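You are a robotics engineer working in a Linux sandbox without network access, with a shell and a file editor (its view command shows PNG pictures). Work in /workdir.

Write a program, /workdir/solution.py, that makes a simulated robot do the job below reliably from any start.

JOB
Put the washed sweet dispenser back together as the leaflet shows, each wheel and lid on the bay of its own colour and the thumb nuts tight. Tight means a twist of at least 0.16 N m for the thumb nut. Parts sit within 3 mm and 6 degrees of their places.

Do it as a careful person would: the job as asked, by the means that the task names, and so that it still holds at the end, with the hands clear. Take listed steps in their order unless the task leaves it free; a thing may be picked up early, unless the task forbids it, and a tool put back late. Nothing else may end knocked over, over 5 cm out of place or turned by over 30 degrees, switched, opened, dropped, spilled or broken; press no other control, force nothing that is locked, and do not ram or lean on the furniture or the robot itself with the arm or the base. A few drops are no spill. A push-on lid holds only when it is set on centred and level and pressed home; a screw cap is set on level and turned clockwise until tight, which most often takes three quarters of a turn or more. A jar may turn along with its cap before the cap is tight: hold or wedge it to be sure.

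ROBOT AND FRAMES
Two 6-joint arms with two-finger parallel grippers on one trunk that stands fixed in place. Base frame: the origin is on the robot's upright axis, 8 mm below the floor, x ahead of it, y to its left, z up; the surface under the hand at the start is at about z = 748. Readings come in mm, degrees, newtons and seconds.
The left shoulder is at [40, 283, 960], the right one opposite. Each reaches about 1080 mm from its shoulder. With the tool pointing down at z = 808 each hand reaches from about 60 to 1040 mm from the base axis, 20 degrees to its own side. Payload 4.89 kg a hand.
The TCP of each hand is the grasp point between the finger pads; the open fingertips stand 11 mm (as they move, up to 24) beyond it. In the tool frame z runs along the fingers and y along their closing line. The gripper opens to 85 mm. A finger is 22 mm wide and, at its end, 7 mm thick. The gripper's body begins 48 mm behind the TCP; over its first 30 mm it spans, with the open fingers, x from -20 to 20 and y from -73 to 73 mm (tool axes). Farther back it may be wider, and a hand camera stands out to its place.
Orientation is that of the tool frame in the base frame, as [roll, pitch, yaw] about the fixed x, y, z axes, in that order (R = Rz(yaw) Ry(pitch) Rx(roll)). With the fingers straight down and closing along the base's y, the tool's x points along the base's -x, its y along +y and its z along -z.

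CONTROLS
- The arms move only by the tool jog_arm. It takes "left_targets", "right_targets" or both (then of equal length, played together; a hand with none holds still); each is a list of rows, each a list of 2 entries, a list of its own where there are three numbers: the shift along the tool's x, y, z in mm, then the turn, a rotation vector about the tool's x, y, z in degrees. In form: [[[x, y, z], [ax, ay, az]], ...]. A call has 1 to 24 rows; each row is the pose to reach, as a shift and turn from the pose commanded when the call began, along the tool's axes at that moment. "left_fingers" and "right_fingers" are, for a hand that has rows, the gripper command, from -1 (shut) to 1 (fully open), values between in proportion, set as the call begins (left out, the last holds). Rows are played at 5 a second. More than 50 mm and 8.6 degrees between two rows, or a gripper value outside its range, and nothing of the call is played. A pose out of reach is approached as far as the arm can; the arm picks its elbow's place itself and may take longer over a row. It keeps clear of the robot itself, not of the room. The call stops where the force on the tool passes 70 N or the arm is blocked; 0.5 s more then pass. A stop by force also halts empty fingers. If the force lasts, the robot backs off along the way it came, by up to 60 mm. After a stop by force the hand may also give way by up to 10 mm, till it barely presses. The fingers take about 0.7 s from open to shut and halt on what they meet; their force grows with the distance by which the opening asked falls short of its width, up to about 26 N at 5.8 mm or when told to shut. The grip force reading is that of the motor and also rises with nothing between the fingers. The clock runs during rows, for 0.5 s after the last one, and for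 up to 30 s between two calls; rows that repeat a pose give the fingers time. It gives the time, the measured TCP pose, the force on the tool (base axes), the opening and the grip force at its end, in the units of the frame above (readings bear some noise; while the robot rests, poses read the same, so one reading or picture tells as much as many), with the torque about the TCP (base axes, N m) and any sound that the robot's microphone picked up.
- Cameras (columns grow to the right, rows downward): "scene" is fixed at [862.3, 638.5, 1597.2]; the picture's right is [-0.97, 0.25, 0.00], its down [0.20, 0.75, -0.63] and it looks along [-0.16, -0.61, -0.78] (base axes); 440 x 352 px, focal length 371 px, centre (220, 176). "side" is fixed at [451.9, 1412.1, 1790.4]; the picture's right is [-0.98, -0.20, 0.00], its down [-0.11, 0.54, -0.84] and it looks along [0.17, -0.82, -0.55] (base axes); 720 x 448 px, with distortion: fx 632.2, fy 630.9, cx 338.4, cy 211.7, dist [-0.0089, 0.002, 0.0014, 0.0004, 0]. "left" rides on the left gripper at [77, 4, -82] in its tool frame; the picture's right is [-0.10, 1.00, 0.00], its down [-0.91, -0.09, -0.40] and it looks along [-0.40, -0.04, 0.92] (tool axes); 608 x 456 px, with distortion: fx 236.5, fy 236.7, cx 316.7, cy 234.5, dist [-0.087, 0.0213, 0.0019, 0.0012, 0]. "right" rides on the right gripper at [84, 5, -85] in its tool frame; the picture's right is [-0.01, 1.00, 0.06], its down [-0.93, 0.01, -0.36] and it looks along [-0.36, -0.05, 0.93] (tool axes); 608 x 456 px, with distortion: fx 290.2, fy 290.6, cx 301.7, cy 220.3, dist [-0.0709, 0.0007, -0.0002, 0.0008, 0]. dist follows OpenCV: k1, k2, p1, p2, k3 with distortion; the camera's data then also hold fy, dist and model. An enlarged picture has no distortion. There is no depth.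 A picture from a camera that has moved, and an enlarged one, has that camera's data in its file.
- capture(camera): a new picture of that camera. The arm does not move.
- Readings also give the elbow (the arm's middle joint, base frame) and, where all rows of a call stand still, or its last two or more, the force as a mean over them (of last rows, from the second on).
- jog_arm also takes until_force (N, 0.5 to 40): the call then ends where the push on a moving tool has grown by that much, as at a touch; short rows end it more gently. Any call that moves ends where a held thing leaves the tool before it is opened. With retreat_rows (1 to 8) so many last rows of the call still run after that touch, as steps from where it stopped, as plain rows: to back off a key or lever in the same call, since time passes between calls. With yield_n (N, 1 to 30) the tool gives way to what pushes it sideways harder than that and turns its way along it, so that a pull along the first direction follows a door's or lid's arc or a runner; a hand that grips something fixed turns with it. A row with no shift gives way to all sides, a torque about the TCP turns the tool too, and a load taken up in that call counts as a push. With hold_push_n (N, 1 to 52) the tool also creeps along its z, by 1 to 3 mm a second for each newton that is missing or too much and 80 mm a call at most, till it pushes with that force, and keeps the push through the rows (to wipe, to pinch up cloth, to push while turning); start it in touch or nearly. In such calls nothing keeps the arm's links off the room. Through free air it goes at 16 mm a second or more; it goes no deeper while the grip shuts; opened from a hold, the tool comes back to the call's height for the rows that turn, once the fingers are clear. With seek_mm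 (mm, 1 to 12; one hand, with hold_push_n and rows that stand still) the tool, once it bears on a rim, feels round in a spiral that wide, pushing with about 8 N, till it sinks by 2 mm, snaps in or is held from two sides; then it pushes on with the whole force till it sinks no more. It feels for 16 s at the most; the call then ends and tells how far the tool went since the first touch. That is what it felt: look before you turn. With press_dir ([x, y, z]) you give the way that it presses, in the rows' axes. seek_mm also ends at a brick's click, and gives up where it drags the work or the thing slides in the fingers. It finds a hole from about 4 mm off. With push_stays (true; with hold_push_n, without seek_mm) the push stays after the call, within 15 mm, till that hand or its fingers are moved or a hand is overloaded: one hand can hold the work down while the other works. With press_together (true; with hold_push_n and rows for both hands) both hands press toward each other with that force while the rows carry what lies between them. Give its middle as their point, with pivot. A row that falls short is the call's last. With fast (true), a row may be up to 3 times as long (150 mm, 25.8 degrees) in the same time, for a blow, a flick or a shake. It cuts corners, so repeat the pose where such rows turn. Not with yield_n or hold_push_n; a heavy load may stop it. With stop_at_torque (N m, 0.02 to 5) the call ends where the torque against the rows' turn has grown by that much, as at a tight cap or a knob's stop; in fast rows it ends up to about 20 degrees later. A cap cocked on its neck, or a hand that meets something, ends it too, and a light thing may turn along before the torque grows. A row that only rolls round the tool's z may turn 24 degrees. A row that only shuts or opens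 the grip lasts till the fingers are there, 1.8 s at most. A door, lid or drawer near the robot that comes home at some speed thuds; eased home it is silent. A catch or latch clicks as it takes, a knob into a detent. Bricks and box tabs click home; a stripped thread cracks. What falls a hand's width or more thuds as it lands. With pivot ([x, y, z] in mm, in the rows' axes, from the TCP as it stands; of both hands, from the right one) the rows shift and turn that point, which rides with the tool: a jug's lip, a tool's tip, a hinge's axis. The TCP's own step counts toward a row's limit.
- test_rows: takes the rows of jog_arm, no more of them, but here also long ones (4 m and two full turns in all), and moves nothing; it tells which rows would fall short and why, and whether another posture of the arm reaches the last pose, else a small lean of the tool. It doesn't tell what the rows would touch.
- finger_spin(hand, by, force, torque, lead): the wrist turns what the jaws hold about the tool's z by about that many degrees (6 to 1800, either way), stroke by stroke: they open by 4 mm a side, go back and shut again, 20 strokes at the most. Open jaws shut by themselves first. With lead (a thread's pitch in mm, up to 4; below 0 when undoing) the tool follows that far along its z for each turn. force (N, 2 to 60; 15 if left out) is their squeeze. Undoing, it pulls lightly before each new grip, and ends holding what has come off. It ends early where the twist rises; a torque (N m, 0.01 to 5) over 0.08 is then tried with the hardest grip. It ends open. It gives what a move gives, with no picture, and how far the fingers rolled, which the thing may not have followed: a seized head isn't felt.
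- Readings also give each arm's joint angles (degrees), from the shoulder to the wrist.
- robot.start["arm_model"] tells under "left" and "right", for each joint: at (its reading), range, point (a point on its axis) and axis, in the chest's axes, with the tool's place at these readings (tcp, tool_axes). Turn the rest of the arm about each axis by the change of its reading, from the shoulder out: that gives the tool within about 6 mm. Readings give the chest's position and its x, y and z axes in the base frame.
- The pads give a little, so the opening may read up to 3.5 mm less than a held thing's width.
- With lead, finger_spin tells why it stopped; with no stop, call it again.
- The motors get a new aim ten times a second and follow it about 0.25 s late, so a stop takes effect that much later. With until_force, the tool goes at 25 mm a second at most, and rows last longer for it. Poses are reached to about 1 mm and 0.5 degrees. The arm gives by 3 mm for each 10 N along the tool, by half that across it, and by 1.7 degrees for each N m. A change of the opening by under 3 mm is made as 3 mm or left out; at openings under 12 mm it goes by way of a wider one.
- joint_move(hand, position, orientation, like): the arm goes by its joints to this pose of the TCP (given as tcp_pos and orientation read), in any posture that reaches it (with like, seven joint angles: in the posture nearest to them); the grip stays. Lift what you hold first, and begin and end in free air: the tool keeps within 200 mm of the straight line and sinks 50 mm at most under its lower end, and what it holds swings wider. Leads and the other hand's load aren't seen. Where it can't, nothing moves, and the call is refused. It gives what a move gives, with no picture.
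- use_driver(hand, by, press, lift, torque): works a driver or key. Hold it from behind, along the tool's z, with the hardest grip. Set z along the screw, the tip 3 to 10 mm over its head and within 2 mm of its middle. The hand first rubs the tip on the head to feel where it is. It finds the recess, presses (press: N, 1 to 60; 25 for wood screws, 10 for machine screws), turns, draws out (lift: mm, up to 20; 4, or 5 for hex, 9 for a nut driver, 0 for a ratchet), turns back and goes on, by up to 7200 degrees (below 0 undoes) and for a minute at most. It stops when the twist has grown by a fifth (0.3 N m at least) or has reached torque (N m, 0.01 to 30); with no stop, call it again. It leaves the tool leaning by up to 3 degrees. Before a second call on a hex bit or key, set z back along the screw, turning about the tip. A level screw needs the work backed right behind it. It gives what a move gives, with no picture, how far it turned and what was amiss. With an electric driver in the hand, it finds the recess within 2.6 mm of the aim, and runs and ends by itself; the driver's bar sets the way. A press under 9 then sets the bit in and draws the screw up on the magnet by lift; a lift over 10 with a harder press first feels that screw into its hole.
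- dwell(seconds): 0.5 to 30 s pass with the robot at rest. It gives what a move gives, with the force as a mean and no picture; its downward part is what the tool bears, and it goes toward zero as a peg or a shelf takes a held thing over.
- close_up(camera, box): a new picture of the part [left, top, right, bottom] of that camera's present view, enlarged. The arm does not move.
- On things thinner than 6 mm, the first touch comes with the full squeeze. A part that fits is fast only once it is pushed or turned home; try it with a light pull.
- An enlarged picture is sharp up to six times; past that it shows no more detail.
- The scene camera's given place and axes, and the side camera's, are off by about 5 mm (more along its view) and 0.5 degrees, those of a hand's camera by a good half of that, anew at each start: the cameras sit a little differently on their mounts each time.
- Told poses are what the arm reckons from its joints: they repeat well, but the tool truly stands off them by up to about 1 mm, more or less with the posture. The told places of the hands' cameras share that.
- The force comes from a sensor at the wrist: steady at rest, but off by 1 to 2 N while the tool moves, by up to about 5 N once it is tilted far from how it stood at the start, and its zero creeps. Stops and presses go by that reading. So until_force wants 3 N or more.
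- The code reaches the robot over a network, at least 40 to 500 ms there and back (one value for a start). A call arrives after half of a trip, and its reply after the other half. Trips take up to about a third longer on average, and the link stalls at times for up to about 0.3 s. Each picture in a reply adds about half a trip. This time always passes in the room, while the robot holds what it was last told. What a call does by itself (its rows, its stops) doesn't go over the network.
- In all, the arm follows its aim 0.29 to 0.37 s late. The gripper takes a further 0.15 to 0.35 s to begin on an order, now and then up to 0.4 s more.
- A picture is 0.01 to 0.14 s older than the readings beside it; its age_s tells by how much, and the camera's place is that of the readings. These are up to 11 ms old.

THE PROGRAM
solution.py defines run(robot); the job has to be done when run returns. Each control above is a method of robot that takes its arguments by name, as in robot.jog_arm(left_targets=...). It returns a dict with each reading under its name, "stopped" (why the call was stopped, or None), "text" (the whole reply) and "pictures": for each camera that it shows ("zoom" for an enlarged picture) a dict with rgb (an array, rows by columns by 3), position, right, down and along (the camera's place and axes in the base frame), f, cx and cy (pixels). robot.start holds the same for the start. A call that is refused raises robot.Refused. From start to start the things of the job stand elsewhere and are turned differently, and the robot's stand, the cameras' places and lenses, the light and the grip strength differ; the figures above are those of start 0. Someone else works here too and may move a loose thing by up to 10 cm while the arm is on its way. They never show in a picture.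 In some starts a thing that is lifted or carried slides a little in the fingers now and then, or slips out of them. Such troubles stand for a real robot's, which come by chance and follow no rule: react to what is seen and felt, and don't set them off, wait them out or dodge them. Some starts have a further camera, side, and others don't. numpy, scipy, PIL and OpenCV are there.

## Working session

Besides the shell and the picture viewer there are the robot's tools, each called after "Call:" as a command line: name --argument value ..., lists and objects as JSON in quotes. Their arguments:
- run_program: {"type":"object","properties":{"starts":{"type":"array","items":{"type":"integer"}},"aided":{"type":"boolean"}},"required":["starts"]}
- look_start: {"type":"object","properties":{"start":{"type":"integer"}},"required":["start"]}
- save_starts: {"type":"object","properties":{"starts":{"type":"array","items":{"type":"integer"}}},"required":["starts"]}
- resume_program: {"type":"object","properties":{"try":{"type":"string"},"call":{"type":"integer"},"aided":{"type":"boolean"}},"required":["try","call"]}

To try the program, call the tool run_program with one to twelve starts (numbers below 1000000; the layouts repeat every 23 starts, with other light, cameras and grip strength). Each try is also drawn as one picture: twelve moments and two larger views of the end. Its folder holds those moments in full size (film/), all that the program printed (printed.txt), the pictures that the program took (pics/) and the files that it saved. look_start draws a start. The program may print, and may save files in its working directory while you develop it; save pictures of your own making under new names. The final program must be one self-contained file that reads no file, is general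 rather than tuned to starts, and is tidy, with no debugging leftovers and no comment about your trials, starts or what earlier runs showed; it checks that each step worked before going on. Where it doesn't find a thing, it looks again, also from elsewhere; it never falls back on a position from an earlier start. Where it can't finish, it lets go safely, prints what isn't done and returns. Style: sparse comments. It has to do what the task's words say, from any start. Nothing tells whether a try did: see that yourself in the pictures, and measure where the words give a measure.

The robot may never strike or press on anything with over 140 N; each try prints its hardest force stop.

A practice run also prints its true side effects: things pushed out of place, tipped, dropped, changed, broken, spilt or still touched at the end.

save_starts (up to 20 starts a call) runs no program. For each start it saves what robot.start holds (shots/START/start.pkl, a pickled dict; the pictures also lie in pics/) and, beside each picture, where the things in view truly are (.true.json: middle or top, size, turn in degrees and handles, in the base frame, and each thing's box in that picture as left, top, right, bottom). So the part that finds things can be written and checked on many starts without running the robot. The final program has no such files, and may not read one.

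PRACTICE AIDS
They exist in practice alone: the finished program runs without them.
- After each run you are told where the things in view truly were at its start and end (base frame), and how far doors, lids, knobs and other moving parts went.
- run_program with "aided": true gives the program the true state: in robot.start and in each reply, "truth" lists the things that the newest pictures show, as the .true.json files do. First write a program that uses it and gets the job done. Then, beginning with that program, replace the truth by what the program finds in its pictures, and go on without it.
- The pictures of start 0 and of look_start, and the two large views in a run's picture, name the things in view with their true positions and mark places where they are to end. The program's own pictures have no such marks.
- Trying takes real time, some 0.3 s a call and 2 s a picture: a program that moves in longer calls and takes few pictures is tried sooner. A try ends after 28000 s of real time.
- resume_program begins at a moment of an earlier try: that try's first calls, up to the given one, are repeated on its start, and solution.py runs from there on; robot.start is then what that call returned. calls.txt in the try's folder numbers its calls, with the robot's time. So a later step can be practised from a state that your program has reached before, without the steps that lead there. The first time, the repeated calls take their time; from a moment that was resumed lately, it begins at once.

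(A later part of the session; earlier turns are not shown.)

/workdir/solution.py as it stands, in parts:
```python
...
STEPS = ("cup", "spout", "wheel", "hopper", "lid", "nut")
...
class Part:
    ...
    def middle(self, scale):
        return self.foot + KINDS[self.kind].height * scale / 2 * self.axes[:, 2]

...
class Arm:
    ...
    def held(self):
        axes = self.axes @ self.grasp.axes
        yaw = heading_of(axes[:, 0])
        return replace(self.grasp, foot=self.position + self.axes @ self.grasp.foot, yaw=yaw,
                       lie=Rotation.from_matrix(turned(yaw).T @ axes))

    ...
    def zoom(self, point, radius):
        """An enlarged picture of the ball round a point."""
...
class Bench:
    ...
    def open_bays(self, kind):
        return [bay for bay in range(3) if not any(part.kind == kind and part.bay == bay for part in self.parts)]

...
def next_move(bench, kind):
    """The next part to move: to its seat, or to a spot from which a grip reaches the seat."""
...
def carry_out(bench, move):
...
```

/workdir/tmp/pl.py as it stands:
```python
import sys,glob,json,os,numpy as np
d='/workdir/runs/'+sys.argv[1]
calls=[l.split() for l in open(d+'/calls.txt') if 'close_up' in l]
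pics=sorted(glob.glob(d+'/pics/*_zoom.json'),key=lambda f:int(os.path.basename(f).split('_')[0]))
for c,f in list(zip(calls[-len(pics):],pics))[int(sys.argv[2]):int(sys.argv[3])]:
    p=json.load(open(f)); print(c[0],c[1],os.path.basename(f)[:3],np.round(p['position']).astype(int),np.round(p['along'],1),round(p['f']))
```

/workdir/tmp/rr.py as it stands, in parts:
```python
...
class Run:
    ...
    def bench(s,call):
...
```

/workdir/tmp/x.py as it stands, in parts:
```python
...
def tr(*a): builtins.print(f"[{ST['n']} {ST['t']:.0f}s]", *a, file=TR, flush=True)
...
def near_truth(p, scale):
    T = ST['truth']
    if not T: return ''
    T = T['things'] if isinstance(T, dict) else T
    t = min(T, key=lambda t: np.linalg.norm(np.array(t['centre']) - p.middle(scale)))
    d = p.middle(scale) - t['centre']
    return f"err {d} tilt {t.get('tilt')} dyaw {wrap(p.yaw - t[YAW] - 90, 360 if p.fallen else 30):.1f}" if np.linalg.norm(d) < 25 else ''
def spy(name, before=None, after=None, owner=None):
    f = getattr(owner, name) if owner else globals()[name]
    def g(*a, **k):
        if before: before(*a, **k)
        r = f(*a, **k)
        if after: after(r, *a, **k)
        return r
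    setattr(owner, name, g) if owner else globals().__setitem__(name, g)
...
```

Call:
run_program --starts '[191,194,200,203,213,228]'

```text
start 191: the program ran to its end; ended at 1344 s after 370 calls; force stops 0; side effects: none; picture: runs/046_start191/film.png
truly, at the start (base frame, mm): catch cup middle [697.0, -806.0, 752.0], turned -47.0 degrees; spout middle [556.0, -291.0, 750.0], turned -125.0 degrees; portion wheel middle [764.0, -553.0, 743.0], turned -65.0 degrees; hopper middle [852.0, -371.0, 779.0], turned 123.0 degrees; hopper lid middle [745.0, -268.0, 745.0], turned 174.0 degrees; catch cup middle [829.0, -169.0, 752.0], turned -87.0 degrees; spout middle [519.0, -362.0, 750.0], turned -112.0 degrees; portion wheel middle [614.0, -196.0, 743.0], turned -17.0 degrees; hopper middle [619.0, -654.0, 779.0], turned -154.0 degrees; hopper lid middle [424.0, -534.0, 745.0], turned 168.0 degrees; catch cup middle [471.0, -651.0, 752.0], turned 129.0 degrees; spout middle [479.0, -412.0, 750.0], turned -93.0 degrees; portion wheel middle [757.0, -108.0, 743.0], turned 99.0 degrees; hopper middle [889.0, -285.0, 779.0], turned 126.0 degrees; hopper lid middle [528.0, -702.0, 745.0], turned -134.0 degrees; thumb nut middle [660.0, -114.0, 742.0], turned 73.0 degrees
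truly, at the end (base frame, mm): catch cup middle [609.0, -429.0, 760.0], turned -44.0 degrees; spout middle [628.0, -434.0, 803.0], turned -108.0 degrees; portion wheel middle [712.0, -364.0, 833.0], turned 129.0 degrees; hopper middle [684.0, -452.0, 889.0], turned 125.0 degrees; hopper lid middle [711.0, -364.0, 939.0], turned 176.0 degrees; catch cup middle [582.0, -516.0, 760.0], turned -75.0 degrees; spout middle [601.0, -521.0, 803.0], turned -108.0 degrees; portion wheel middle [683.0, -451.0, 833.0], turned 13.0 degrees; hopper middle [711.0, -364.0, 889.0], turned -152.0 degrees; hopper lid middle [684.0, -451.0, 939.0], turned 170.0 degrees; catch cup middle [638.0, -341.0, 760.0], turned 136.0 degrees; spout middle [656.0, -347.0, 803.0], turned -108.0 degrees; portion wheel middle [656.0, -539.0, 833.0], turned 132.0 degrees; hopper middle [656.0, -539.0, 889.0], turned 129.0 degrees; hopper lid middle [656.0, -539.0, 939.0], turned -132.0 degrees; thumb nut middle [712.0, -364.0, 961.0], turned 179.0 degrees
The dispenser is assembled.

start 194: the program ran to its end; ended at 1423 s after 388 calls; force stops 0; side effects: none; picture: runs/046_start194/film.png
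truly, at the start (base frame, mm): catch cup middle [631.0, -141.0, 758.0], turned 38.0 degrees; spout middle [692.0, 178.0, 757.0], turned -157.0 degrees; portion wheel middle [938.0, 156.0, 750.0], turned 34.0 degrees; hopper middle [982.0, -151.0, 783.0], turned -169.0 degrees; hopper lid middle [409.0, 105.0, 752.0], turned 18.0 degrees; catch cup middle [836.0, -148.0, 758.0], turned -92.0 degrees; spout middle [656.0, 142.0, 757.0], turned -163.0 degrees; portion wheel middle [867.0, 49.0, 750.0], turned 120.0 degrees; hopper middle [496.0, -111.0, 783.0], turned 164.0 degrees; hopper lid middle [492.0, 136.0, 752.0], turned 27.0 degrees; catch cup middle [564.0, 118.0, 758.0], turned 158.0 degrees; spout middle [352.0, -79.0, 757.0], turned 14.0 degrees; portion wheel middle [726.0, -148.0, 750.0], turned -143.0 degrees; hopper middle [916.0, -95.0, 783.0], turned 101.0 degrees; hopper lid middle [442.0, -320.0, 752.0], turned 18.0 degrees; thumb nut middle [877.0, 224.0, 749.0], turned -49.0 degrees
truly, at the end (base frame, mm): catch cup middle [574.0, 19.0, 766.0], turned -104.0 degrees; spout middle [579.0, 2.0, 805.0], turned -167.0 degrees; portion wheel middle [754.0, -11.0, 832.0], turned -46.0 degrees; hopper middle [591.0, -50.0, 883.0], turned 162.0 degrees; hopper lid middle [753.0, -11.0, 929.0], turned 22.0 degrees; catch cup middle [736.0, 58.0, 766.0], turned -69.0 degrees; spout middle [741.0, 40.0, 805.0], turned -167.0 degrees; portion wheel middle [672.0, -30.0, 832.0], turned -48.0 degrees; hopper middle [672.0, -30.0, 883.0], turned 161.0 degrees; hopper lid middle [672.0, -31.0, 929.0], turned 30.0 degrees; catch cup middle [655.0, 39.0, 766.0], turned 151.0 degrees; spout middle [659.0, 21.0, 805.0], turned -167.0 degrees; portion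 wheel middle [591.0, -50.0, 832.0], turned -39.0 degrees; hopper middle [752.0, -11.0, 883.0], turned 104.0 degrees; hopper lid middle [591.0, -50.0, 929.0], turned 22.0 degrees; thumb nut middle [591.0, -50.0, 949.0], turned -64.0 degrees
The dispenser is assembled.

start 200: the program ran to its end; ended at 1664 s after 470 calls; force stops 0; side effects: none; picture: runs/046_start200/film.png
truly, at the start (base frame, mm): catch cup middle [402.0, -354.0, 766.0], turned 156.0 degrees; spout middle [721.0, -101.0, 765.0], turned -161.0 degrees; portion wheel middle [563.0, -118.0, 758.0], turned -150.0 degrees; hopper middle [854.0, -445.0, 792.0], turned -144.0 degrees; hopper lid middle [414.0, -73.0, 760.0], turned -120.0 degrees; catch cup middle [838.0, -338.0, 766.0], turned -84.0 degrees; spout middle [680.0, -135.0, 765.0], turned 172.0 degrees; portion wheel middle [952.0, -133.0, 758.0], turned -131.0 degrees; hopper middle [583.0, -420.0, 792.0], turned -77.0 degrees; hopper lid middle [435.0, -276.0, 760.0], turned 89.0 degrees; catch cup middle [396.0, -138.0, 766.0], turned 13.0 degrees; spout middle [645.0, -78.0, 765.0], turned 164.0 degrees; portion wheel middle [760.0, -431.0, 758.0], turned -112.0 degrees; hopper middle [921.0, -492.0, 792.0], turned 77.0 degrees; hopper lid middle [807.0, -115.0, 760.0], turned 59.0 degrees; thumb nut middle [470.0, -167.0, 757.0], turned -128.0 degrees
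truly, at the end (base frame, mm): catch cup middle [578.0, -215.0, 774.0], turned 161.0 degrees; spout middle [748.0, -249.0, 815.0], turned 174.0 degrees; portion wheel middle [743.0, -304.0, 843.0], turned 175.0 degrees; hopper middle [572.0, -288.0, 895.0], turned -150.0 degrees; hopper lid middle [743.0, -304.0, 943.0], turned -114.0 degrees; catch cup middle [664.0, -223.0, 774.0], turned -83.0 degrees; spout middle [576.0, -233.0, 815.0], turned 174.0 degrees; portion wheel middle [657.0, -296.0, 843.0], turned 175.0 degrees; hopper middle [742.0, -304.0, 895.0], turned -73.0 degrees; hopper lid middle [657.0, -296.0, 943.0], turned 94.0 degrees; catch cup middle [749.0, -232.0, 774.0], turned 13.0 degrees; spout middle [662.0, -241.0, 815.0], turned 174.0 degrees; portion wheel middle [571.0, -288.0, 843.0], turned -61.0 degrees; hopper middle [657.0, -297.0, 895.0], turned 73.0 degrees; hopper lid middle [571.0, -288.0, 943.0], turned 64.0 degrees; thumb nut middle [743.0, -304.0, 964.0], turned 1.0 degrees
Setback: the cup is not where it was.
Setback: a part has left the fingers.
The dispenser is assembled.

start 203: the program ran to its end; ended at 1412 s after 422 calls; force stops 0; side effects: none; picture: runs/046_start203/film.png
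truly, at the start (base frame, mm): catch cup middle [684.0, 91.0, 750.0], turned 8.0 degrees; spout middle [836.0, 36.0, 749.0], turned 159.0 degrees; portion wheel middle [468.0, -30.0, 743.0], turned 87.0 degrees; hopper middle [1000.0, 80.0, 775.0], turned 177.0 degrees; hopper lid middle [372.0, -1.0, 745.0], turned 46.0 degrees; catch cup middle [374.0, -146.0, 750.0], turned -96.0 degrees; spout middle [895.0, -24.0, 749.0], turned -103.0 degrees; portion wheel middle [986.0, -169.0, 743.0], turned 62.0 degrees; hopper middle [412.0, -265.0, 775.0], turned -131.0 degrees; hopper lid middle [682.0, -224.0, 745.0], turned 88.0 degrees; catch cup middle [601.0, -244.0, 750.0], turned 39.0 degrees; spout middle [630.0, 16.0, 749.0], turned 171.0 degrees; portion wheel middle [432.0, 74.0, 743.0], turned -129.0 degrees; hopper middle [921.0, 81.0, 775.0], turned 84.0 degrees; hopper lid middle [806.0, -230.0, 745.0], turned 85.0 degrees; thumb nut middle [782.0, 65.0, 742.0], turned -1.0 degrees
truly, at the end (base frame, mm): catch cup middle [588.0, -56.0, 758.0], turned 12.0 degrees; spout middle [671.0, -71.0, 796.0], turned -177.0 degrees; portion wheel middle [755.0, -118.0, 823.0], turned 60.0 degrees; hopper middle [592.0, -126.0, 873.0], turned 153.0 degrees; hopper lid middle [755.0, -119.0, 918.0], turned 49.0 degrees; catch cup middle [670.0, -53.0, 758.0], turned -94.0 degrees; spout middle [589.0, -74.0, 796.0], turned -177.0 degrees; portion wheel middle [673.0, -122.0, 823.0], turned -58.0 degrees; hopper middle [754.0, -119.0, 873.0], turned -128.0 degrees; hopper lid middle [673.0, -123.0, 918.0], turned 91.0 degrees; catch cup middle [751.0, -50.0, 758.0], turned 67.0 degrees; spout middle [752.0, -67.0, 796.0], turned -177.0 degrees; portion wheel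 middle [592.0, -127.0, 823.0], turned -177.0 degrees; hopper middle [673.0, -122.0, 873.0], turned 80.0 degrees; hopper lid middle [592.0, -127.0, 918.0], turned 88.0 degrees; thumb nut middle [592.0, -126.0, 937.0], turned -65.0 degrees
Setback: the right arm was stopped: stopped in row 8 (right hand): the held thing left the tool; the commanded pose is now the measured one.
The dispenser is assembled.

start 213: the program ran to its end; ended at 1525 s after 417 calls; force stops 0; side effects: none; picture: runs/046_start213/film.png
truly, at the start (base frame, mm): catch cup middle [886.0, -238.0, 753.0], turned 79.0 degrees; spout middle [652.0, 46.0, 752.0], turned -94.0 degrees; portion wheel middle [736.0, 17.0, 745.0], turned -173.0 degrees; hopper middle [991.0, -156.0, 779.0], turned -29.0 degrees; hopper lid middle [744.0, -498.0, 748.0], turned -20.0 degrees; catch cup middle [667.0, -450.0, 753.0], turned 162.0 degrees; spout middle [655.0, -173.0, 752.0], turned -107.0 degrees; portion wheel middle [790.0, 145.0, 745.0], turned -35.0 degrees; hopper middle [869.0, -447.0, 779.0], turned 158.0 degrees; hopper lid middle [964.0, -38.0, 748.0], turned 173.0 degrees; catch cup middle [575.0, -274.0, 753.0], turned 61.0 degrees; spout middle [602.0, -163.0, 752.0], turned -95.0 degrees; portion wheel middle [553.0, -399.0, 745.0], turned -6.0 degrees; hopper middle [907.0, 92.0, 779.0], turned -130.0 degrees; hopper lid middle [673.0, -65.0, 748.0], turned 127.0 degrees; thumb nut middle [814.0, -399.0, 744.0], turned 26.0 degrees
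truly, at the end (base frame, mm): catch cup middle [736.0, -183.0, 761.0], turned -79.0 degrees; spout middle [775.0, -104.0, 802.0], turned -104.0 degrees; portion wheel middle [828.0, -117.0, 830.0], turned -105.0 degrees; hopper middle [807.0, -200.0, 882.0], turned -34.0 degrees; hopper lid middle [828.0, -117.0, 929.0], turned -21.0 degrees; catch cup middle [757.0, -100.0, 761.0], turned 159.0 degrees; spout middle [754.0, -186.0, 802.0], turned -104.0 degrees; portion wheel middle [806.0, -200.0, 830.0], turned -105.0 degrees; hopper middle [785.0, -284.0, 882.0], turned 155.0 degrees; hopper lid middle [806.0, -201.0, 929.0], turned 160.0 degrees; catch cup middle [715.0, -266.0, 761.0], turned 57.0 degrees; spout middle [732.0, -270.0, 802.0], turned -104.0 degrees; portion wheel middle [785.0, -284.0, 830.0], turned 15.0 degrees; hopper middle [827.0, -117.0, 882.0], turned -134.0 degrees; hopper lid middle [785.0, -284.0, 929.0], turned 121.0 degrees; thumb nut middle [807.0, -200.0, 950.0], turned -158.0 degrees
Setback: a nut has been moved.
The dispenser is assembled.

start 228: the program ran to its end; ended at 2366 s after 745 calls; force stops 0; side effects: sd hopper2 on the floor; picture: runs/046_start228/film.png
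truly, at the start (base frame, mm): catch cup middle [723.0, -562.0, 759.0], turned 124.0 degrees; spout middle [608.0, -172.0, 758.0], turned -139.0 degrees; portion wheel middle [711.0, -477.0, 750.0], turned 157.0 degrees; hopper middle [896.0, -119.0, 784.0], turned -82.0 degrees; hopper lid middle [813.0, -578.0, 753.0], turned 104.0 degrees; catch cup middle [744.0, -27.0, 759.0], turned -169.0 degrees; spout middle [580.0, -236.0, 758.0], turned -105.0 degrees; portion wheel middle [633.0, -545.0, 750.0], turned 151.0 degrees; hopper middle [807.0, -470.0, 784.0], turned -48.0 degrees; hopper lid middle [681.0, -3.0, 753.0], turned 164.0 degrees; catch cup middle [588.0, -324.0, 759.0], turned -27.0 degrees; spout middle [848.0, -345.0, 758.0], turned -161.0 degrees; portion wheel middle [644.0, -87.0, 750.0], turned -174.0 degrees; hopper middle [1085.0, -116.0, 784.0], turned 161.0 degrees; hopper lid middle [889.0, -34.0, 753.0], turned -4.0 degrees; thumb nut middle [883.0, -279.0, 749.0], turned -58.0 degrees
truly, at the end (base frame, mm): catch cup middle [678.0, -298.0, 767.0], turned 129.0 degrees; spout middle [741.0, -139.0, 807.0], turned -105.0 degrees; portion wheel middle [794.0, -154.0, 835.0], turned 14.0 degrees; hopper middle [771.0, -236.0, 887.0], turned -81.0 degrees; hopper lid middle [813.0, -578.0, 753.0], turned 104.0 degrees; catch cup middle [723.0, -134.0, 767.0], turned -167.0 degrees; spout middle [718.0, -222.0, 807.0], turned -105.0 degrees; portion wheel middle [770.0, -236.0, 835.0], turned -107.0 degrees; hopper middle [748.0, -319.0, 887.0], turned -49.0 degrees; hopper lid middle [681.0, -3.0, 753.0], turned 164.0 degrees; catch cup middle [701.0, -216.0, 767.0], turned -22.0 degrees; spout middle [695.0, -304.0, 807.0],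 turned -105.0 degrees; portion wheel middle [747.0, -319.0, 835.0], turned -106.0 degrees; hopper middle [1071.0, -660.0, 30.0], turned 113.0 degrees; hopper lid middle [889.0, -34.0, 753.0], turned -4.0 degrees; thumb nut middle [883.0, -279.0, 749.0], turned -58.0 degrees
Setback: a part has left the fingers.
Setback: the right arm was stopped: stopped in row 1 (right hand): the held thing left the tool; the commanded pose is now the measured one.
Setback: a hopper was not found.
Setback: a hopper was not found.
Not done: hopper of the red bay, lid of the red bay, lid of the yellow bay, lid of the green bay, nut of the red bay, nut of the yellow bay, nut of the green bay.
```

```bash
cd /workdir; python3 tmp/pl.py 046_start228 32 115 | paste - - | cut -c1-150
```

```text
101 268.5 126 [1044 -135  983] [ 0.3  0.5 -0.8] 286	103 271.4 128 [1044 -136  975] [ 0.3  0.5 -0.8] 465
108 278.0 134 [1044 -134  983] [ 0.3  0.5 -0.8] 504	111 289.0 137 [ 506 -461 1053] [ 0.3  0.5 -0.8] 506
120 307.1 148 [ 540 -448 1042] [-0.1 -0.1 -1. ] 653	122 312.5 150 [ 684 -392  972] [-0.7 -0.2 -0.7] 765
125 321.7 153 [ 404 -496  972] [ 0.7  0.3 -0.7] 765	127 331.4 156 [662   4 957] [ 0.5 -0.2 -0.9] 301
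129 338.2 158 [662   3 884] [ 0.5 -0.2 -0.9] 399	135 348.3 164 [ 639 -106  958] [ 0.5 -0.1 -0.9] 413
143 365.8 173 [ 507 -289  958] [ 0.4 -0.2 -0.9] 303	145 371.8 176 [ 508 -289  884] [ 0.4 -0.2 -0.9] 397
151 382.3 182 [ 617 -188  958] [ 0.5 -0.1 -0.9] 412	159 400.9 191 [ 642 -527  958] [ 0.4 -0.2 -0.9] 303
161 407.5 193 [ 642 -527  884] [ 0.4 -0.2 -0.9] 399	167 418.8 200 [ 593 -272  957] [ 0.5 -0.1 -0.9] 413
176 436.7 210 [ 483 -204  938] [ 0.5 -0.2 -0.8] 284	178 441.9 212 [ 483 -204  875] [ 0.5 -0.2 -0.8] 397
184 451.9 218 [ 621 -189  943] [ 0.5 -0.2 -0.8] 391	192 466.6 227 [545 -93 940] [ 0.4 -0.4 -0.8] 285
194 471.8 229 [546 -92 876] [ 0.4 -0.4 -0.8] 399	200 482.3 235 [ 644 -108  942] [ 0.6 -0.2 -0.8] 392
209 503.7 245 [ 831 -285  971] [ 0.1 -0.2 -1. ] 309	211 509.2 247 [ 832 -285  908] [ 0.1 -0.2 -1. ] 415
217 521.8 254 [ 554 -291  972] [ 0.1 -0.2 -1. ] 395	225 537.8 262 [ 541 -253  940] [ 0.2 -0.5 -0.8] 285
227 543.4 265 [ 540 -254  875] [ 0.2 -0.5 -0.8] 396	233 554.6 271 [ 598 -272  943] [ 0.5 -0.2 -0.8] 392
242 575.1 281 [ 628 -112  977] [ 0.4  0.4 -0.9] 281	244 580.2 283 [ 628 -111  904] [ 0.4  0.4 -0.9] 381
250 593.1 289 [ 764 -341 1115] [-0.2  0.5 -0.9] 394	258 613.4 298 [ 710 -506  977] [ 0.1  0.5 -0.9] 281
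260 618.5 300 [ 710 -506  904] [ 0.1  0.5 -0.9] 383	268 642.0 309 [ 777 -130 1114] [ 0.2 -0.5 -0.9] 393
277 667.0 318 [ 642 -532  980] [-0.3 -0.3 -0.9] 288	279 672.0 320 [ 642 -531  906] [-0.3 -0.3 -0.9] 384
286 689.1 328 [ 754 -231 1117] [ 0.4 -0.2 -0.9] 396	295 714.7 338 [ 841 -188  999] [ 0.3  0.4 -0.9] 349
297 719.2 340 [ 842 -188  934] [ 0.3  0.4 -0.9] 452	303 732.0 346 [ 716 -304 1136] [ 0.3  0.4 -0.9] 456
312 756.0 356 [ 532 -367 1006] [ 0.1 -0.4 -0.9] 356	314 760.4 358 [ 532 -367  943] [ 0.1 -0.4 -0.9] 460
321 773.0 365 [ 578 -504 1211] [ 0.  -0.1 -1. ] 554	323 775.8 367 [ 631 -311 1212] [ 0.  -0.1 -1. ] 557
325 778.9 369 [ 684 -108 1212] [ 0.  -0.1 -1. ] 557	327 781.9 371 [ 736   95 1212] [ 0.  -0.1 -1. ] 557
329 785.7 373 [ 930  -22 1202] [ 0.  0. -1.] 557	331 788.3 375 [ 939 -174 1211] [-0.1 -0.1 -1. ] 557
333 791.3 377 [ 885 -376 1212] [-0.1 -0.1 -1. ] 557	335 794.1 380 [ 836 -570 1212] [-0.1 -0.1 -1. ] 557
338 807.5 383 [ 827  104 1042] [-0.1 -0.1 -1. ] 649	340 811.0 385 [ 846  109 1025] [-0.1 -0.1 -1. ] 765
343 819.3 388 [669 113 943] [ 0.8 -0.  -0.5] 765	347 833.8 392 [1062 -190 1000] [ 0.3  0.2 -0.9] 653
349 841.2 395 [1018 -675 1040] [-0.1  0.  -1. ] 649	351 844.6 397 [ 995 -663 1010] [-0.1  0.  -1. ] 764
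353 848.4 399 [ 880 -766  950] [ 0.4  0.4 -0.8] 759	355 854.3 401 [ 571 -311 1040] [-0.1 -0.1 -1. ] 649
357 860.5 403 [ 687   29 1073] [ 0.4 -0.7 -0.5] 782	359 865.1 405 [ 596 -226 1072] [ 0.8  0.3 -0.5] 776
361 869.2 407 [ 586 -183 1072] [ 0.6 -0.5 -0.5] 777	363 873.1 409 [ 551 -391 1072] [ 0.8  0.3 -0.5] 776
365 878.8 411 [ 715   37 1010] [ 0.1 -0.7 -0.7] 607	367 882.6 413 [ 575  -79 1011] [ 0.7 -0.3 -0.7] 607
369 887.3 416 [ 677 -261 1039] [ 0.3  0.5 -0.8] 607	372 924.8 419 [ 691  -45 1011] [ 0.1 -0.7 -0.7] 607
374 928.7 421 [ 553 -162 1011] [ 0.7 -0.3 -0.7] 607	376 933.3 423 [ 655 -344 1038] [ 0.3  0.5 -0.8] 607
379 970.8 427 [ 668 -127 1011] [ 0.1 -0.7 -0.7] 611	381 974.7 429 [ 530 -244 1011] [ 0.7 -0.3 -0.7] 610
383 979.4 431 [ 632 -426 1038] [ 0.3  0.5 -0.8] 609	387 1022.0 436 [ 480 -448 1156] [ 0.1  0.  -1. ] 486
389 1024.3 438 [ 528 -386 1161] [ 0.   0.2 -1. ] 486	391 1027.1 440 [ 579 -192 1161] [ 0.   0.2 -1. ] 486
393 1030.2 442 [ 634   19 1161] [ 0.   0.2 -1. ] 485	395 1033.0 444 [ 818  -28 1161] [ 0.   0.2 -1. ] 487
397 1035.6 446 [ 751 -170 1155] [ 0.1  0.  -1. ] 484	399 1038.2 448 [ 686 -293 1139] [ 0.1 -0.2 -1. ] 486
401 1040.4 450 [ 639 -362 1109] [ 0.1 -0.3 -0.9] 486	405 1062.6 454 [ 633 -392 1018] [ 0.6 -0.2 -0.8] 485
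407 1066.6 456 [ 791 -237 1110] [ 0.3 -0.1 -0.9] 486	409 1069.4 458 [ 913  -96 1138] [ 0.2  0.1 -1. ] 486
411 1082.8 461 [ 856   91 1040] [-0.2 -0.  -1. ] 640	
```

View /workdir/runs/046_start228/film.png

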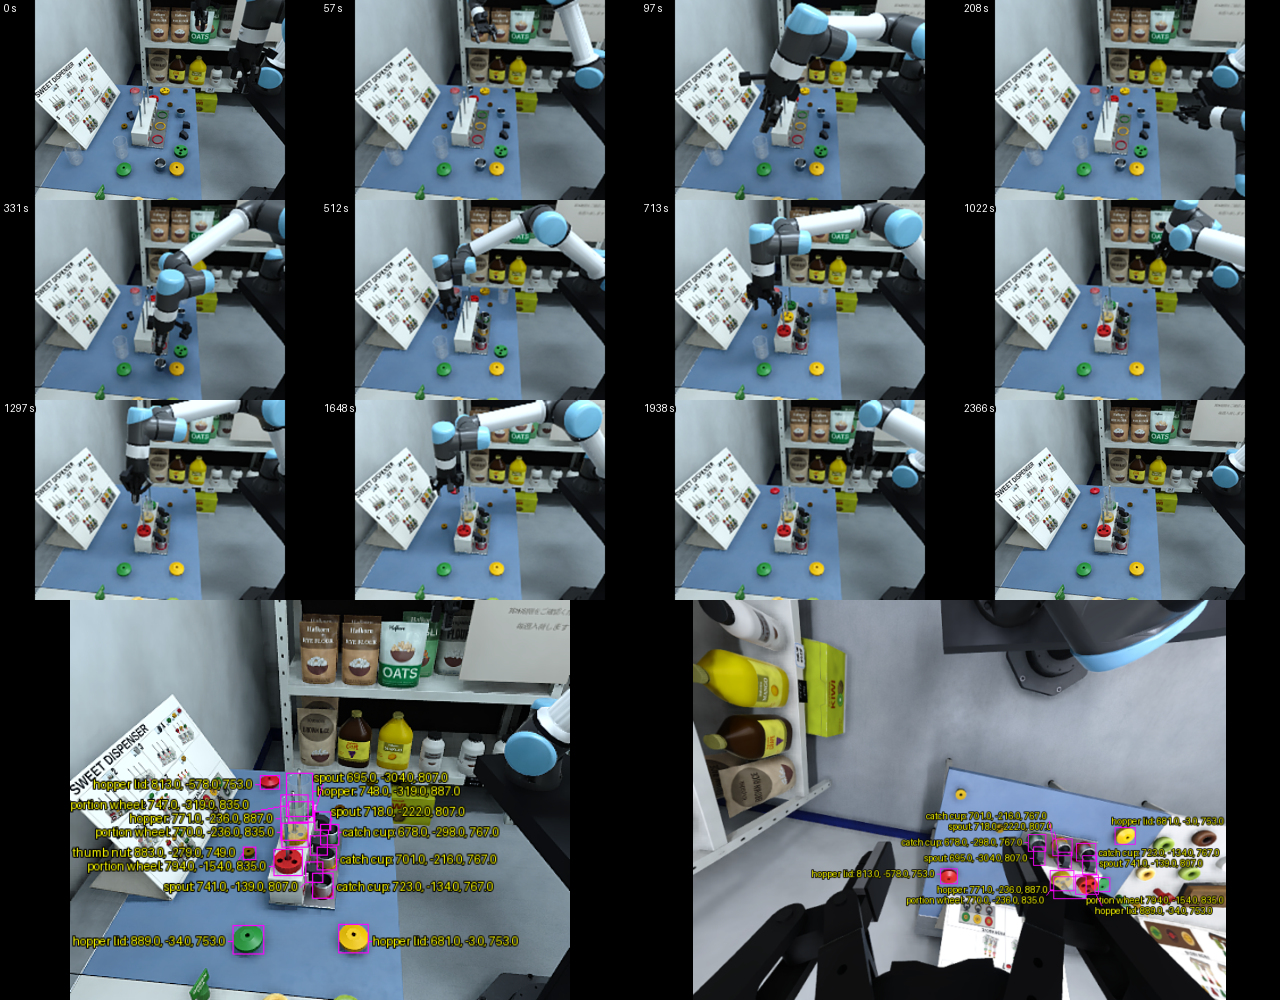

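```bash
cd /workdir; cat > tmp/sheet.py <<'EOF'
import sys,glob,cv2,numpy as np
d='/workdir/runs/'+sys.argv[1]; ims=[]
for n in sys.argv[2:]:
    f=glob.glob(f'{d}/pics/{n}_*.png')[0]; im=cv2.resize(cv2.imread(f),(480,360),interpolation=cv2.INTER_AREA); cv2.putText(im,n,(5,20),0,.6,(0,255,255),2); ims.append(im)
while len(ims)%3: ims.append(0*ims[0])
cv2.imwrite('/workdir/a.png',np.vstack([np.hstack(ims[i:i+3]) for i in range(0,len(ims),3)]))
EOF
python3 tmp/sheet.py 046_start228 358 365 380 395 399 436; python3 tmp/pl.py 046_start228 115 175 | paste - - | cut -c1-150
```

```text
413 1087.0 463 [ 932  132 1008] [-0.5 -0.1 -0.9] 751	416 1095.4 466 [688 132 965] [ 0.8 -0.1 -0.6] 753
419 1107.0 469 [ 727 -306 1026] [ 0.2  0.1 -1. ] 640	421 1111.4 471 [ 718 -305 1026] [ 0.2 -0.  -1. ] 640
423 1114.8 473 [ 713 -284  997] [ 0.2 -0.  -1. ] 753	425 1117.2 475 [ 714 -312  997] [ 0.2  0.1 -1. ] 751
428 1125.9 478 [ 731   51 1002] [ 0.1 -0.8 -0.6] 596	430 1129.7 480 [ 574  -58 1001] [ 0.7 -0.3 -0.6] 598
432 1133.6 482 [ 618 -222 1031] [ 0.5  0.4 -0.8] 598	435 1170.4 486 [ 708  -32 1002] [ 0.1 -0.8 -0.6] 600
437 1174.3 488 [ 550 -141 1002] [ 0.7 -0.3 -0.6] 600	440 1183.7 491 [ 642 -272 1057] [ 0.1  0.1 -1. ] 595
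443 1221.8 494 [ 686 -115 1001] [ 0.1 -0.8 -0.6] 596	445 1225.6 496 [ 527 -222 1001] [ 0.7 -0.3 -0.6] 598
448 1236.2 500 [ 607 -324 1058] [ 0.2  0.1 -1. ] 600	452 1278.8 504 [ 558 -549 1121] [ 0.1 -0.  -1. ] 447
454 1281.3 506 [ 592 -421 1122] [ 0.1 -0.  -1. ] 447	456 1284.2 508 [ 639 -238 1122] [ 0.1 -0.  -1. ] 449
458 1287.1 510 [ 690  -45 1122] [ 0.1 -0.  -1. ] 449	460 1291.7 512 [ 737  159 1122] [ 0.  -0.1 -1. ] 447
462 1294.9 514 [ 872   58 1114] [ 0.  0. -1.] 447	464 1297.5 517 [ 848  -97 1122] [-0.1 -0.1 -1. ] 447
466 1300.5 519 [ 798 -291 1121] [-0.1 -0.1 -1. ] 447	468 1303.3 521 [ 749 -475 1122] [-0.1 -0.1 -1. ] 449
470 1305.8 523 [ 717 -601 1121] [-0.1 -0.1 -1. ] 447	472 1308.7 525 [ 926 -654 1122] [-0.1 -0.1 -1. ] 449
474 1311.1 527 [ 961 -529 1122] [-0.1 -0.1 -1. ] 447	476 1313.9 529 [1007 -346 1123] [-0.1 -0.1 -1. ] 449
478 1316.5 531 [1010 -193 1113] [ 0.  0. -1.] 447	480 1319.3 533 [1016  -22 1096] [ 0.2  0.1 -1. ] 447
482 1335.8 535 [ 845   98 1043] [-0.1 -0.1 -1. ] 653	484 1339.9 537 [ 872  133 1021] [-0.2 -0.2 -1. ] 759
487 1349.7 540 [666 109 944] [ 0.8 -0.  -0.5] 764	490 1362.7 543 [1064 -192 1002] [ 0.3  0.2 -0.9] 653
492 1370.1 546 [1015 -669 1042] [-0.1  0.  -1. ] 649	494 1375.7 548 [ 879 -761  950] [ 0.4  0.3 -0.8] 759
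496 1378.9 550 [ 995 -661 1011] [-0.1 -0.  -1. ] 765	499 1389.0 553 [ 730  134 1043] [-0.1 -0.1 -1. ] 653
501 1393.2 555 [ 764  209 1011] [-0.2 -0.4 -0.9] 765	504 1400.2 558 [578 141 972] [ 0.7 -0.  -0.7] 759
506 1406.7 560 [ 830  115 1041] [-0.  -0.1 -1. ] 653	508 1410.2 562 [ 849  107 1024] [-0.  -0.1 -1. ] 759
511 1417.8 565 [670 113 944] [ 0.8 -0.  -0.5] 765	513 1423.5 567 [ 714   38 1011] [ 0.1 -0.7 -0.7] 611
515 1427.3 569 [ 576  -79 1011] [ 0.7 -0.3 -0.7] 611	517 1432.0 571 [ 677 -261 1038] [ 0.3  0.5 -0.8] 607
520 1469.5 575 [ 691  -46 1012] [ 0.1 -0.7 -0.7] 610	522 1473.4 577 [ 554 -162 1011] [ 0.7 -0.3 -0.7] 611
524 1478.1 579 [ 653 -344 1039] [ 0.3  0.5 -0.8] 607	527 1515.5 582 [ 668 -128 1012] [ 0.1 -0.7 -0.7] 611
529 1519.4 584 [ 530 -242 1011] [ 0.7 -0.3 -0.7] 611	531 1524.1 586 [ 632 -426 1039] [ 0.3  0.5 -0.8] 611
534 1562.6 590 [ 831 -394 1006] [-0.1 -0.4 -0.9] 355	536 1567.1 592 [ 832 -394  943] [-0.1 -0.4 -0.9] 463
542 1579.2 598 [ 772 -242 1143] [-0.1 -0.4 -0.9] 456	548 1596.1 604 [ 575 -504 1212] [-0.  -0.1 -1. ] 557
550 1599.0 606 [ 625 -311 1211] [-0.  -0.1 -1. ] 557	552 1602.0 608 [ 681 -108 1212] [-0.  -0.1 -1. ] 557
554 1605.0 610 [ 732   96 1211] [-0.  -0.1 -1. ] 557	556 1608.2 612 [ 928  -24 1203] [ 0.  0. -1.] 557
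```

View /workdir/a.png

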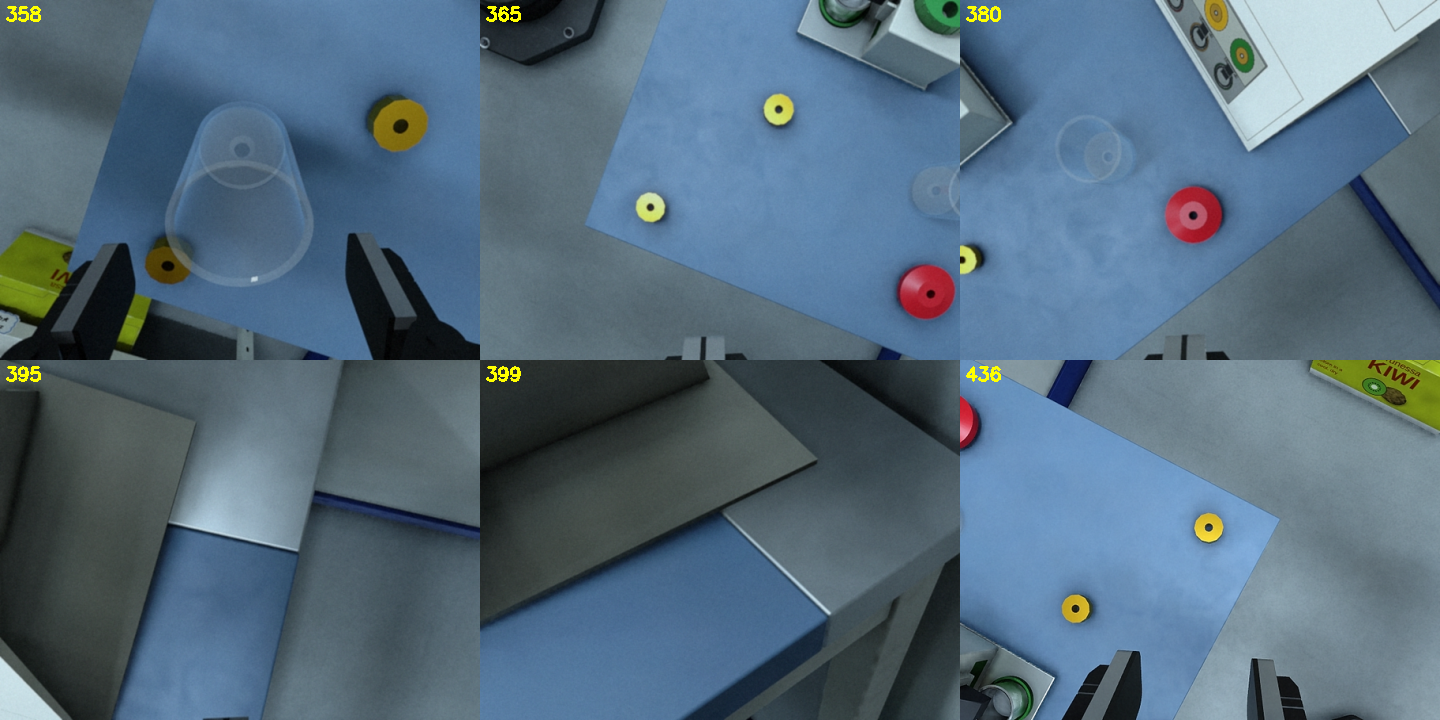

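```bash
cd /workdir; cp solution.py tmp/solution_045.py; cat > tmp/b_wheel.py <<'EOF'
def assemble(bench):
    for kind in STEPS[:3]:
        for _ in range(12):
            if bench.open_bays(kind):
                carry_out(bench, next_move(bench, kind))
def extra(b, arm, *a):
    if arm.grasp and arm.grasp.kind == 'wheel':
        p = arm.held(); arm.zoom(p.middle(b.scale), 70); tr('  EXTRA', arm.width, near_truth(p, b.scale))
spy('pick', after=lambda r, b, m: extra(b, m.arm))
spy('let_go', extra)
spy('find_in_hand', after=lambda *a: REC.append(('truth', ST['n'], ST['truth'])))
def finish(*a): pass
EOF
cat tmp/x_trace.py tmp/b_wheel.py > tmp/x.py; ./build.sh tmp/x.py; sed -n 1,135p src/f_parts.py
```

```text
2290 solution.py
# ---------------------------------------------------------------- seeing the parts

# Sections (radius, z) of the round parts; the nut's rim has twelve flats.
SECTIONS = {
    "cup": [(0, 0), (20.4, 0), (23.85, 36), (20.6, 36), (18.3, 4), (0, 4)],
    "wheel": [(8.2, 0), (30.7, 0), (30.7, 19.1), (8.2, 19.1), (5, 14.3), (5, 4.8)],
    "hopper": [(8.2, 0), (30.2, 0), (30.2, 90.3), (28, 90.3), (26.8, 5.3), (5, 5.3)],
    "lid": [(8.2, 0), (23.7, 0), (25.7, 2), (25.7, 7.3), (30.7, 7.3), (30.7, 16.9), (14.8, 24.3), (5, 24.3), (5, 3.2)],
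    "nut": [(5.8, 0), (9.6, 0), (9.6, 5.3), (15.4, 5.3), (15.4, 17.1), (4.4, 17.1), (4.4, 1.3)],
}
POCKET_CIRCLE, POCKET_RADIUS = 18.55, 6.7
# The spout is two prisms along y: (outline in x and z, half width).
SPOUT = [([(21.5, 0), (24.5, 0), (24.5, 33.8), (21.5, 33.8)], 16.35),
         ([(-13, 0), (21.5, 0), (21.5, 31.7), (1.9, 31.7), (-13, 18.9)], 10.9)]
SPOUT_PLATE = 21.5
SPOUT_BITES = [(-2.0, 19.0, 22.4, 0), (5.75, 11.0, 37.5, 90)]  # across and along: x, z, width, heading
FACES = {"wheel": (27.5, 19), "lid": (23, 20.5), "nut": (10, 17), "spout": (7, 28), "cup": (22, 36), "hopper": (18, 5)}
ON_TABLE = np.eye(6)[[0, 1, 5]]
# How else a part can rest: turned about its own axis, then tipped about y.
RESTS = {"cup": [(0, 85.5), (0, 180)], "wheel": [(0, 90)], "spout": [(0, 90), (99, 90), (-99, 90), (0, 186), (0, 221)]}
LIES = {kind: [UPRIGHT, *Rotation.from_euler("zy", RESTS.get(kind, [(0, 90), (0, 180)]), degrees=True)]
        for kind in STEPS}


def sides(outline):
    return zip(outline, outline[1:] + outline[:1])


def within(outline, x, z):
    crossings = [((z0 > z) != (z1 > z)) & (x < x0 + (x1 - x0) * (z - z0) / (z1 - z0))
                 for (x0, z0), (x1, z1) in sides(outline) if z0 != z1]
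    return np.logical_xor.reduce(crossings)


def inside(kind, points):
    x, y, z = np.moveaxis(points, -1, 0)
    if kind == "spout":
        return np.any([(abs(y) < half) & within(outline, x, z) for outline, half in SPOUT], 0)
    return within(SECTIONS[kind], np.hypot(x, y) + 0.05, z)


@lru_cache(maxsize=None)
def creases(kind, step):
    """Samples of a part's sharp edges, in its own frame."""
    def rim(centre, radius):
        if kind == "nut" and radius > 10:
            return polygon(centre + radius / np.cos(np.radians(15)) * level(np.arange(15, 360, 30.0)), step)
        return circle(centre, radius, max(8, int(6 * radius / step)))

    if kind == "spout":
        edges = [polygon([(x, y, z) for x, z in outline], step) for outline, half in SPOUT for y in (-half, half)]
        edges += [polygon([(x, -half, z), (x, half, z)], step, False) for outline, half in SPOUT for x, z in outline]
    else:
        edges = [rim(z * UP, radius) for radius, z in SECTIONS[kind] if radius]
    if kind == "wheel":
        edges += [rim(POCKET_CIRCLE * out + z * UP, POCKET_RADIUS)
                  for out in level(np.arange(0, 360, 120.0)) for z in (0, KINDS[kind].height)]
    return np.concatenate(edges, 1)


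def outline_points(part, scale):
    return part.foot + scale * creases(part.kind, 12.0)[0] @ part.axes.T


def spread(part, scale):
    return np.linalg.norm((outline_points(part, scale) - part.middle(scale))[:, :2], axis=1).max()


def resting(part, spot, scale):
    """The part, turned as it is, on the table with its middle over a spot."""
    under = np.r_[part.middle(scale)[:2], outline_points(part, scale)[:, 2].min()]
    return replace(part, foot=part.foot + spot - under)


def looks_alike(part):
    """The turn after which a part looks the same."""
    return 360 if abs(part.axes[2, 2]) < 0.5 else {"spout": 360, "wheel": 120, "nut": 30}.get(part.kind, 1e-6)


def proven(part):
    return part.score / KINDS[part.kind].proof


def credible(part):
    """Whether close looks bear the part out; any straight edge is somewhat like a fallen part."""
    return proven(part) > 0.7 and (part.score > 0.52 or not part.fallen or part.kind == "hopper")


def spun(part, turn, scale):
    return part.moved(np.r_[0, 0, 0, 0, 0, turn], scale)


def part_edges(part, eye, scale, step):
    """Samples of the edges that show from eye, in the part's own frame."""
    eye = (eye - part.foot) @ part.axes / scale
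    edges = [creases(part.kind, step)]
    for (r0, z0), (r1, z1) in sides(SECTIONS.get(part.kind, [])):
        if z1 > z0 and part.kind != "nut":
            grazing = (r0 + (r1 - r0) * (eye[2] - z0) / (z1 - z0)) / (np.hypot(*eye[:2]) + 1e-6)
            if abs(grazing) < 0.9:
                edges += [polygon([r0 * out + z0 * UP, r1 * out + z1 * UP], step, False)
                          for out in level(heading_of(eye) + np.degrees(np.arccos(grazing)) * np.array([-1, 1]))]
    points, along = edges = np.concatenate(edges, 1)
    sight = unit(eye - points)
    shown = abs((sight * along).sum(1)) < 0.97
    if part.kind != "hopper":
        shown &= ~inside(part.kind, points + np.r_[0.6, 1.5:66:1.5][:, None, None] * sight).any(0)
    return scale * edges[:, shown]


def edge_support(view, part, scale, shifts=np.zeros((1, 3)), blur=0.0):
    """How well the picture's edges follow those of the part at each shift, from 0 to 1."""
    points, along = part_edges(part, view.origin, scale, 2.0 if blur < 1 else 5.0) @ part.axes.T
    uv, normal = in_picture(view, part.foot + points, along)
    if part.fallen and not blur:  # a rim seen edge on would count several times
        _, single = np.unique(uv * view.pixel_size(part.foot) // 2.5, axis=0, return_index=True)
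        points, normal = points[single], normal[single]
    uv = view.project((part.foot + shifts)[:, None] + points)
    shown = view.shows(uv)
    col, row = np.moveaxis(np.where(shown[..., None], uv + 0.5, 0).astype(int), -1, 0)
    found = view.grain(max(blur / view.pixel_size(part.middle(scale)), 0.5))[row, col]
    a, b = normal.T
    match = (found[..., 0] * (a * a - b * b) + found[..., 1] * 2 * a * b) * shown
    return match.sum(-1) / np.maximum(shown.sum(-1), 0.75 * len(points))


def fit_part(views, part, scale, freedoms=ON_TABLE, reach=2.0):
    """The part moved along freedoms (rows of a shift and a turn) till its outline lies on edges."""
    edges = [part_edges(part, view.origin, scale, 2.0) for view in views]

    def outline(x):
        trial = part.moved(x @ freedoms, scale)
        return [(*in_picture(view, trial.foot + points @ trial.axes.T, along @ trial.axes.T), None)
                for view, (points, along) in zip(views, edges)]
```

Call:
run_program --starts '[194,193]' --aided true

```text
start 194: the program ran to its end; ended at 551 s after 219 calls; force stops 0; side effects: none; picture: runs/047_start194/film.png
truly, at the start (base frame, mm): catch cup middle [631.0, -141.0, 758.0], turned 38.0 degrees; spout middle [692.0, 178.0, 757.0], turned -157.0 degrees; portion wheel middle [938.0, 156.0, 750.0], turned 34.0 degrees; hopper middle [982.0, -151.0, 783.0], turned -169.0 degrees; hopper lid middle [409.0, 105.0, 752.0], turned 18.0 degrees; catch cup middle [836.0, -148.0, 758.0], turned -92.0 degrees; spout middle [656.0, 142.0, 757.0], turned -163.0 degrees; portion wheel middle [867.0, 49.0, 750.0], turned 120.0 degrees; hopper middle [496.0, -111.0, 783.0], turned 164.0 degrees; hopper lid middle [492.0, 136.0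, 752.0], turned 27.0 degrees; catch cup middle [564.0, 118.0, 758.0], turned 158.0 degrees; spout middle [352.0, -79.0, 757.0], turned 14.0 degrees; portion wheel middle [726.0, -148.0, 750.0], turned -143.0 degrees; hopper middle [916.0, -95.0, 783.0], turned 101.0 degrees; hopper lid middle [442.0, -320.0, 752.0], turned 18.0 degrees; thumb nut middle [877.0, 224.0, 749.0], turned -49.0 degrees
truly, at the end (base frame, mm): catch cup middle [574.0, 18.0, 766.0], turned -103.0 degrees; spout middle [741.0, 40.0, 805.0], turned -167.0 degrees; portion wheel middle [753.0, -11.0, 832.0], turned -46.0 degrees; hopper middle [982.0, -151.0, 783.0], turned -169.0 degrees; hopper lid middle [409.0, 105.0, 752.0], turned 18.0 degrees; catch cup middle [736.0, 57.0, 766.0], turned -69.0 degrees; spout middle [660.0, 21.0, 805.0], turned -167.0 degrees; portion wheel middle [672.0, -30.0, 832.0], turned -47.0 degrees; hopper middle [496.0, -111.0, 783.0], turned 164.0 degrees; hopper lid middle [492.0, 136.0, 752.0], turned 27.0 degrees; catch cup middle [655.0, 38.0, 766.0], turned 153.0 degrees; spout middle [579.0, 1.0, 805.0], turned -167.0 degrees; portion wheel middle [591.0, -50.0, 832.0], turned -47.0 degrees; hopper middle [916.0, -95.0, 783.0], turned 101.0 degrees; hopper lid middle [442.0, -320.0, 752.0], turned 18.0 degrees; thumb nut middle [877.0, 224.0, 749.0], turned -49.0 degrees
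rods [[753.0, -11.0], [672.0, -30.0], [590.0, -50.0]] yaw -167 z [765, 805, 831, 882, 928, 948]

start 193: the program ran to its end; ended at 733 s after 292 calls; force stops 0; side effects: none; picture: runs/047_start193/film.png
truly, at the start (base frame, mm): catch cup middle [863.0, -190.0, 760.0], turned 9.0 degrees; spout middle [633.0, -119.0, 759.0], turned 61.0 degrees; portion wheel middle [944.0, 110.0, 752.0], turned -44.0 degrees; hopper middle [633.0, 278.0, 787.0], turned 99.0 degrees; hopper lid middle [933.0, 239.0, 754.0], turned -112.0 degrees; catch cup middle [722.0, -99.0, 760.0], turned -162.0 degrees; spout middle [635.0, 132.0, 759.0], turned -58.0 degrees; portion wheel middle [800.0, 497.0, 752.0], turned 8.0 degrees; hopper middle [979.0, -49.0, 787.0], turned -180.0 degrees; hopper lid middle [901.0, 361.0, 754.0], turned -165.0 degrees; catch cup middle [614.0, 196.0, 760.0], turned -12.0 degrees; spout middle [637.0, 63.0, 759.0], turned -84.0 degrees; portion wheel middle [807.0, -53.0, 752.0], turned -143.0 degrees; hopper middle [622.0, 407.0, 787.0], turned -5.0 degrees; hopper lid middle [979.0, -165.0, 754.0], turned 174.0 degrees; thumb nut middle [779.0, 429.0, 751.0], turned -133.0 degrees
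truly, at the end (base frame, mm): catch cup middle [759.0, 123.0, 769.0], turned 6.0 degrees; spout middle [778.0, 125.0, 810.0], turned -83.0 degrees; portion wheel middle [823.0, 221.0, 839.0], turned 34.0 degrees; hopper middle [633.0, 278.0, 787.0], turned 99.0 degrees; hopper lid middle [933.0, 239.0, 754.0], turned -112.0 degrees; catch cup middle [770.0, 36.0, 769.0], turned -159.0 degrees; spout middle [768.0, 213.0, 810.0], turned -83.0 degrees; portion wheel middle [834.0, 132.0, 839.0], turned 38.0 degrees; hopper middle [979.0, -49.0, 787.0], turned -180.0 degrees; hopper lid middle [901.0, 361.0, 754.0], turned -165.0 degrees; catch cup middle [750.0, 211.0, 769.0], turned 11.0 degrees; spout middle [789.0, 38.0, 810.0], turned -83.0 degrees; portion wheel middle [846.0, 45.0, 839.0], turned 157.0 degrees; hopper middle [622.0, 407.0, 787.0], turned -5.0 degrees; hopper lid middle [979.0, -165.0, 754.0], turned 174.0 degrees; thumb nut middle [779.0, 429.0, 751.0], turned -133.0 degrees
[89] Setback: the cup is not where it was.
rods [[824.0, 220.0], [835.0, 132.0], [846.0, 44.0]] yaw -83 z [768, 810, 838, 892, 941, 961]
```

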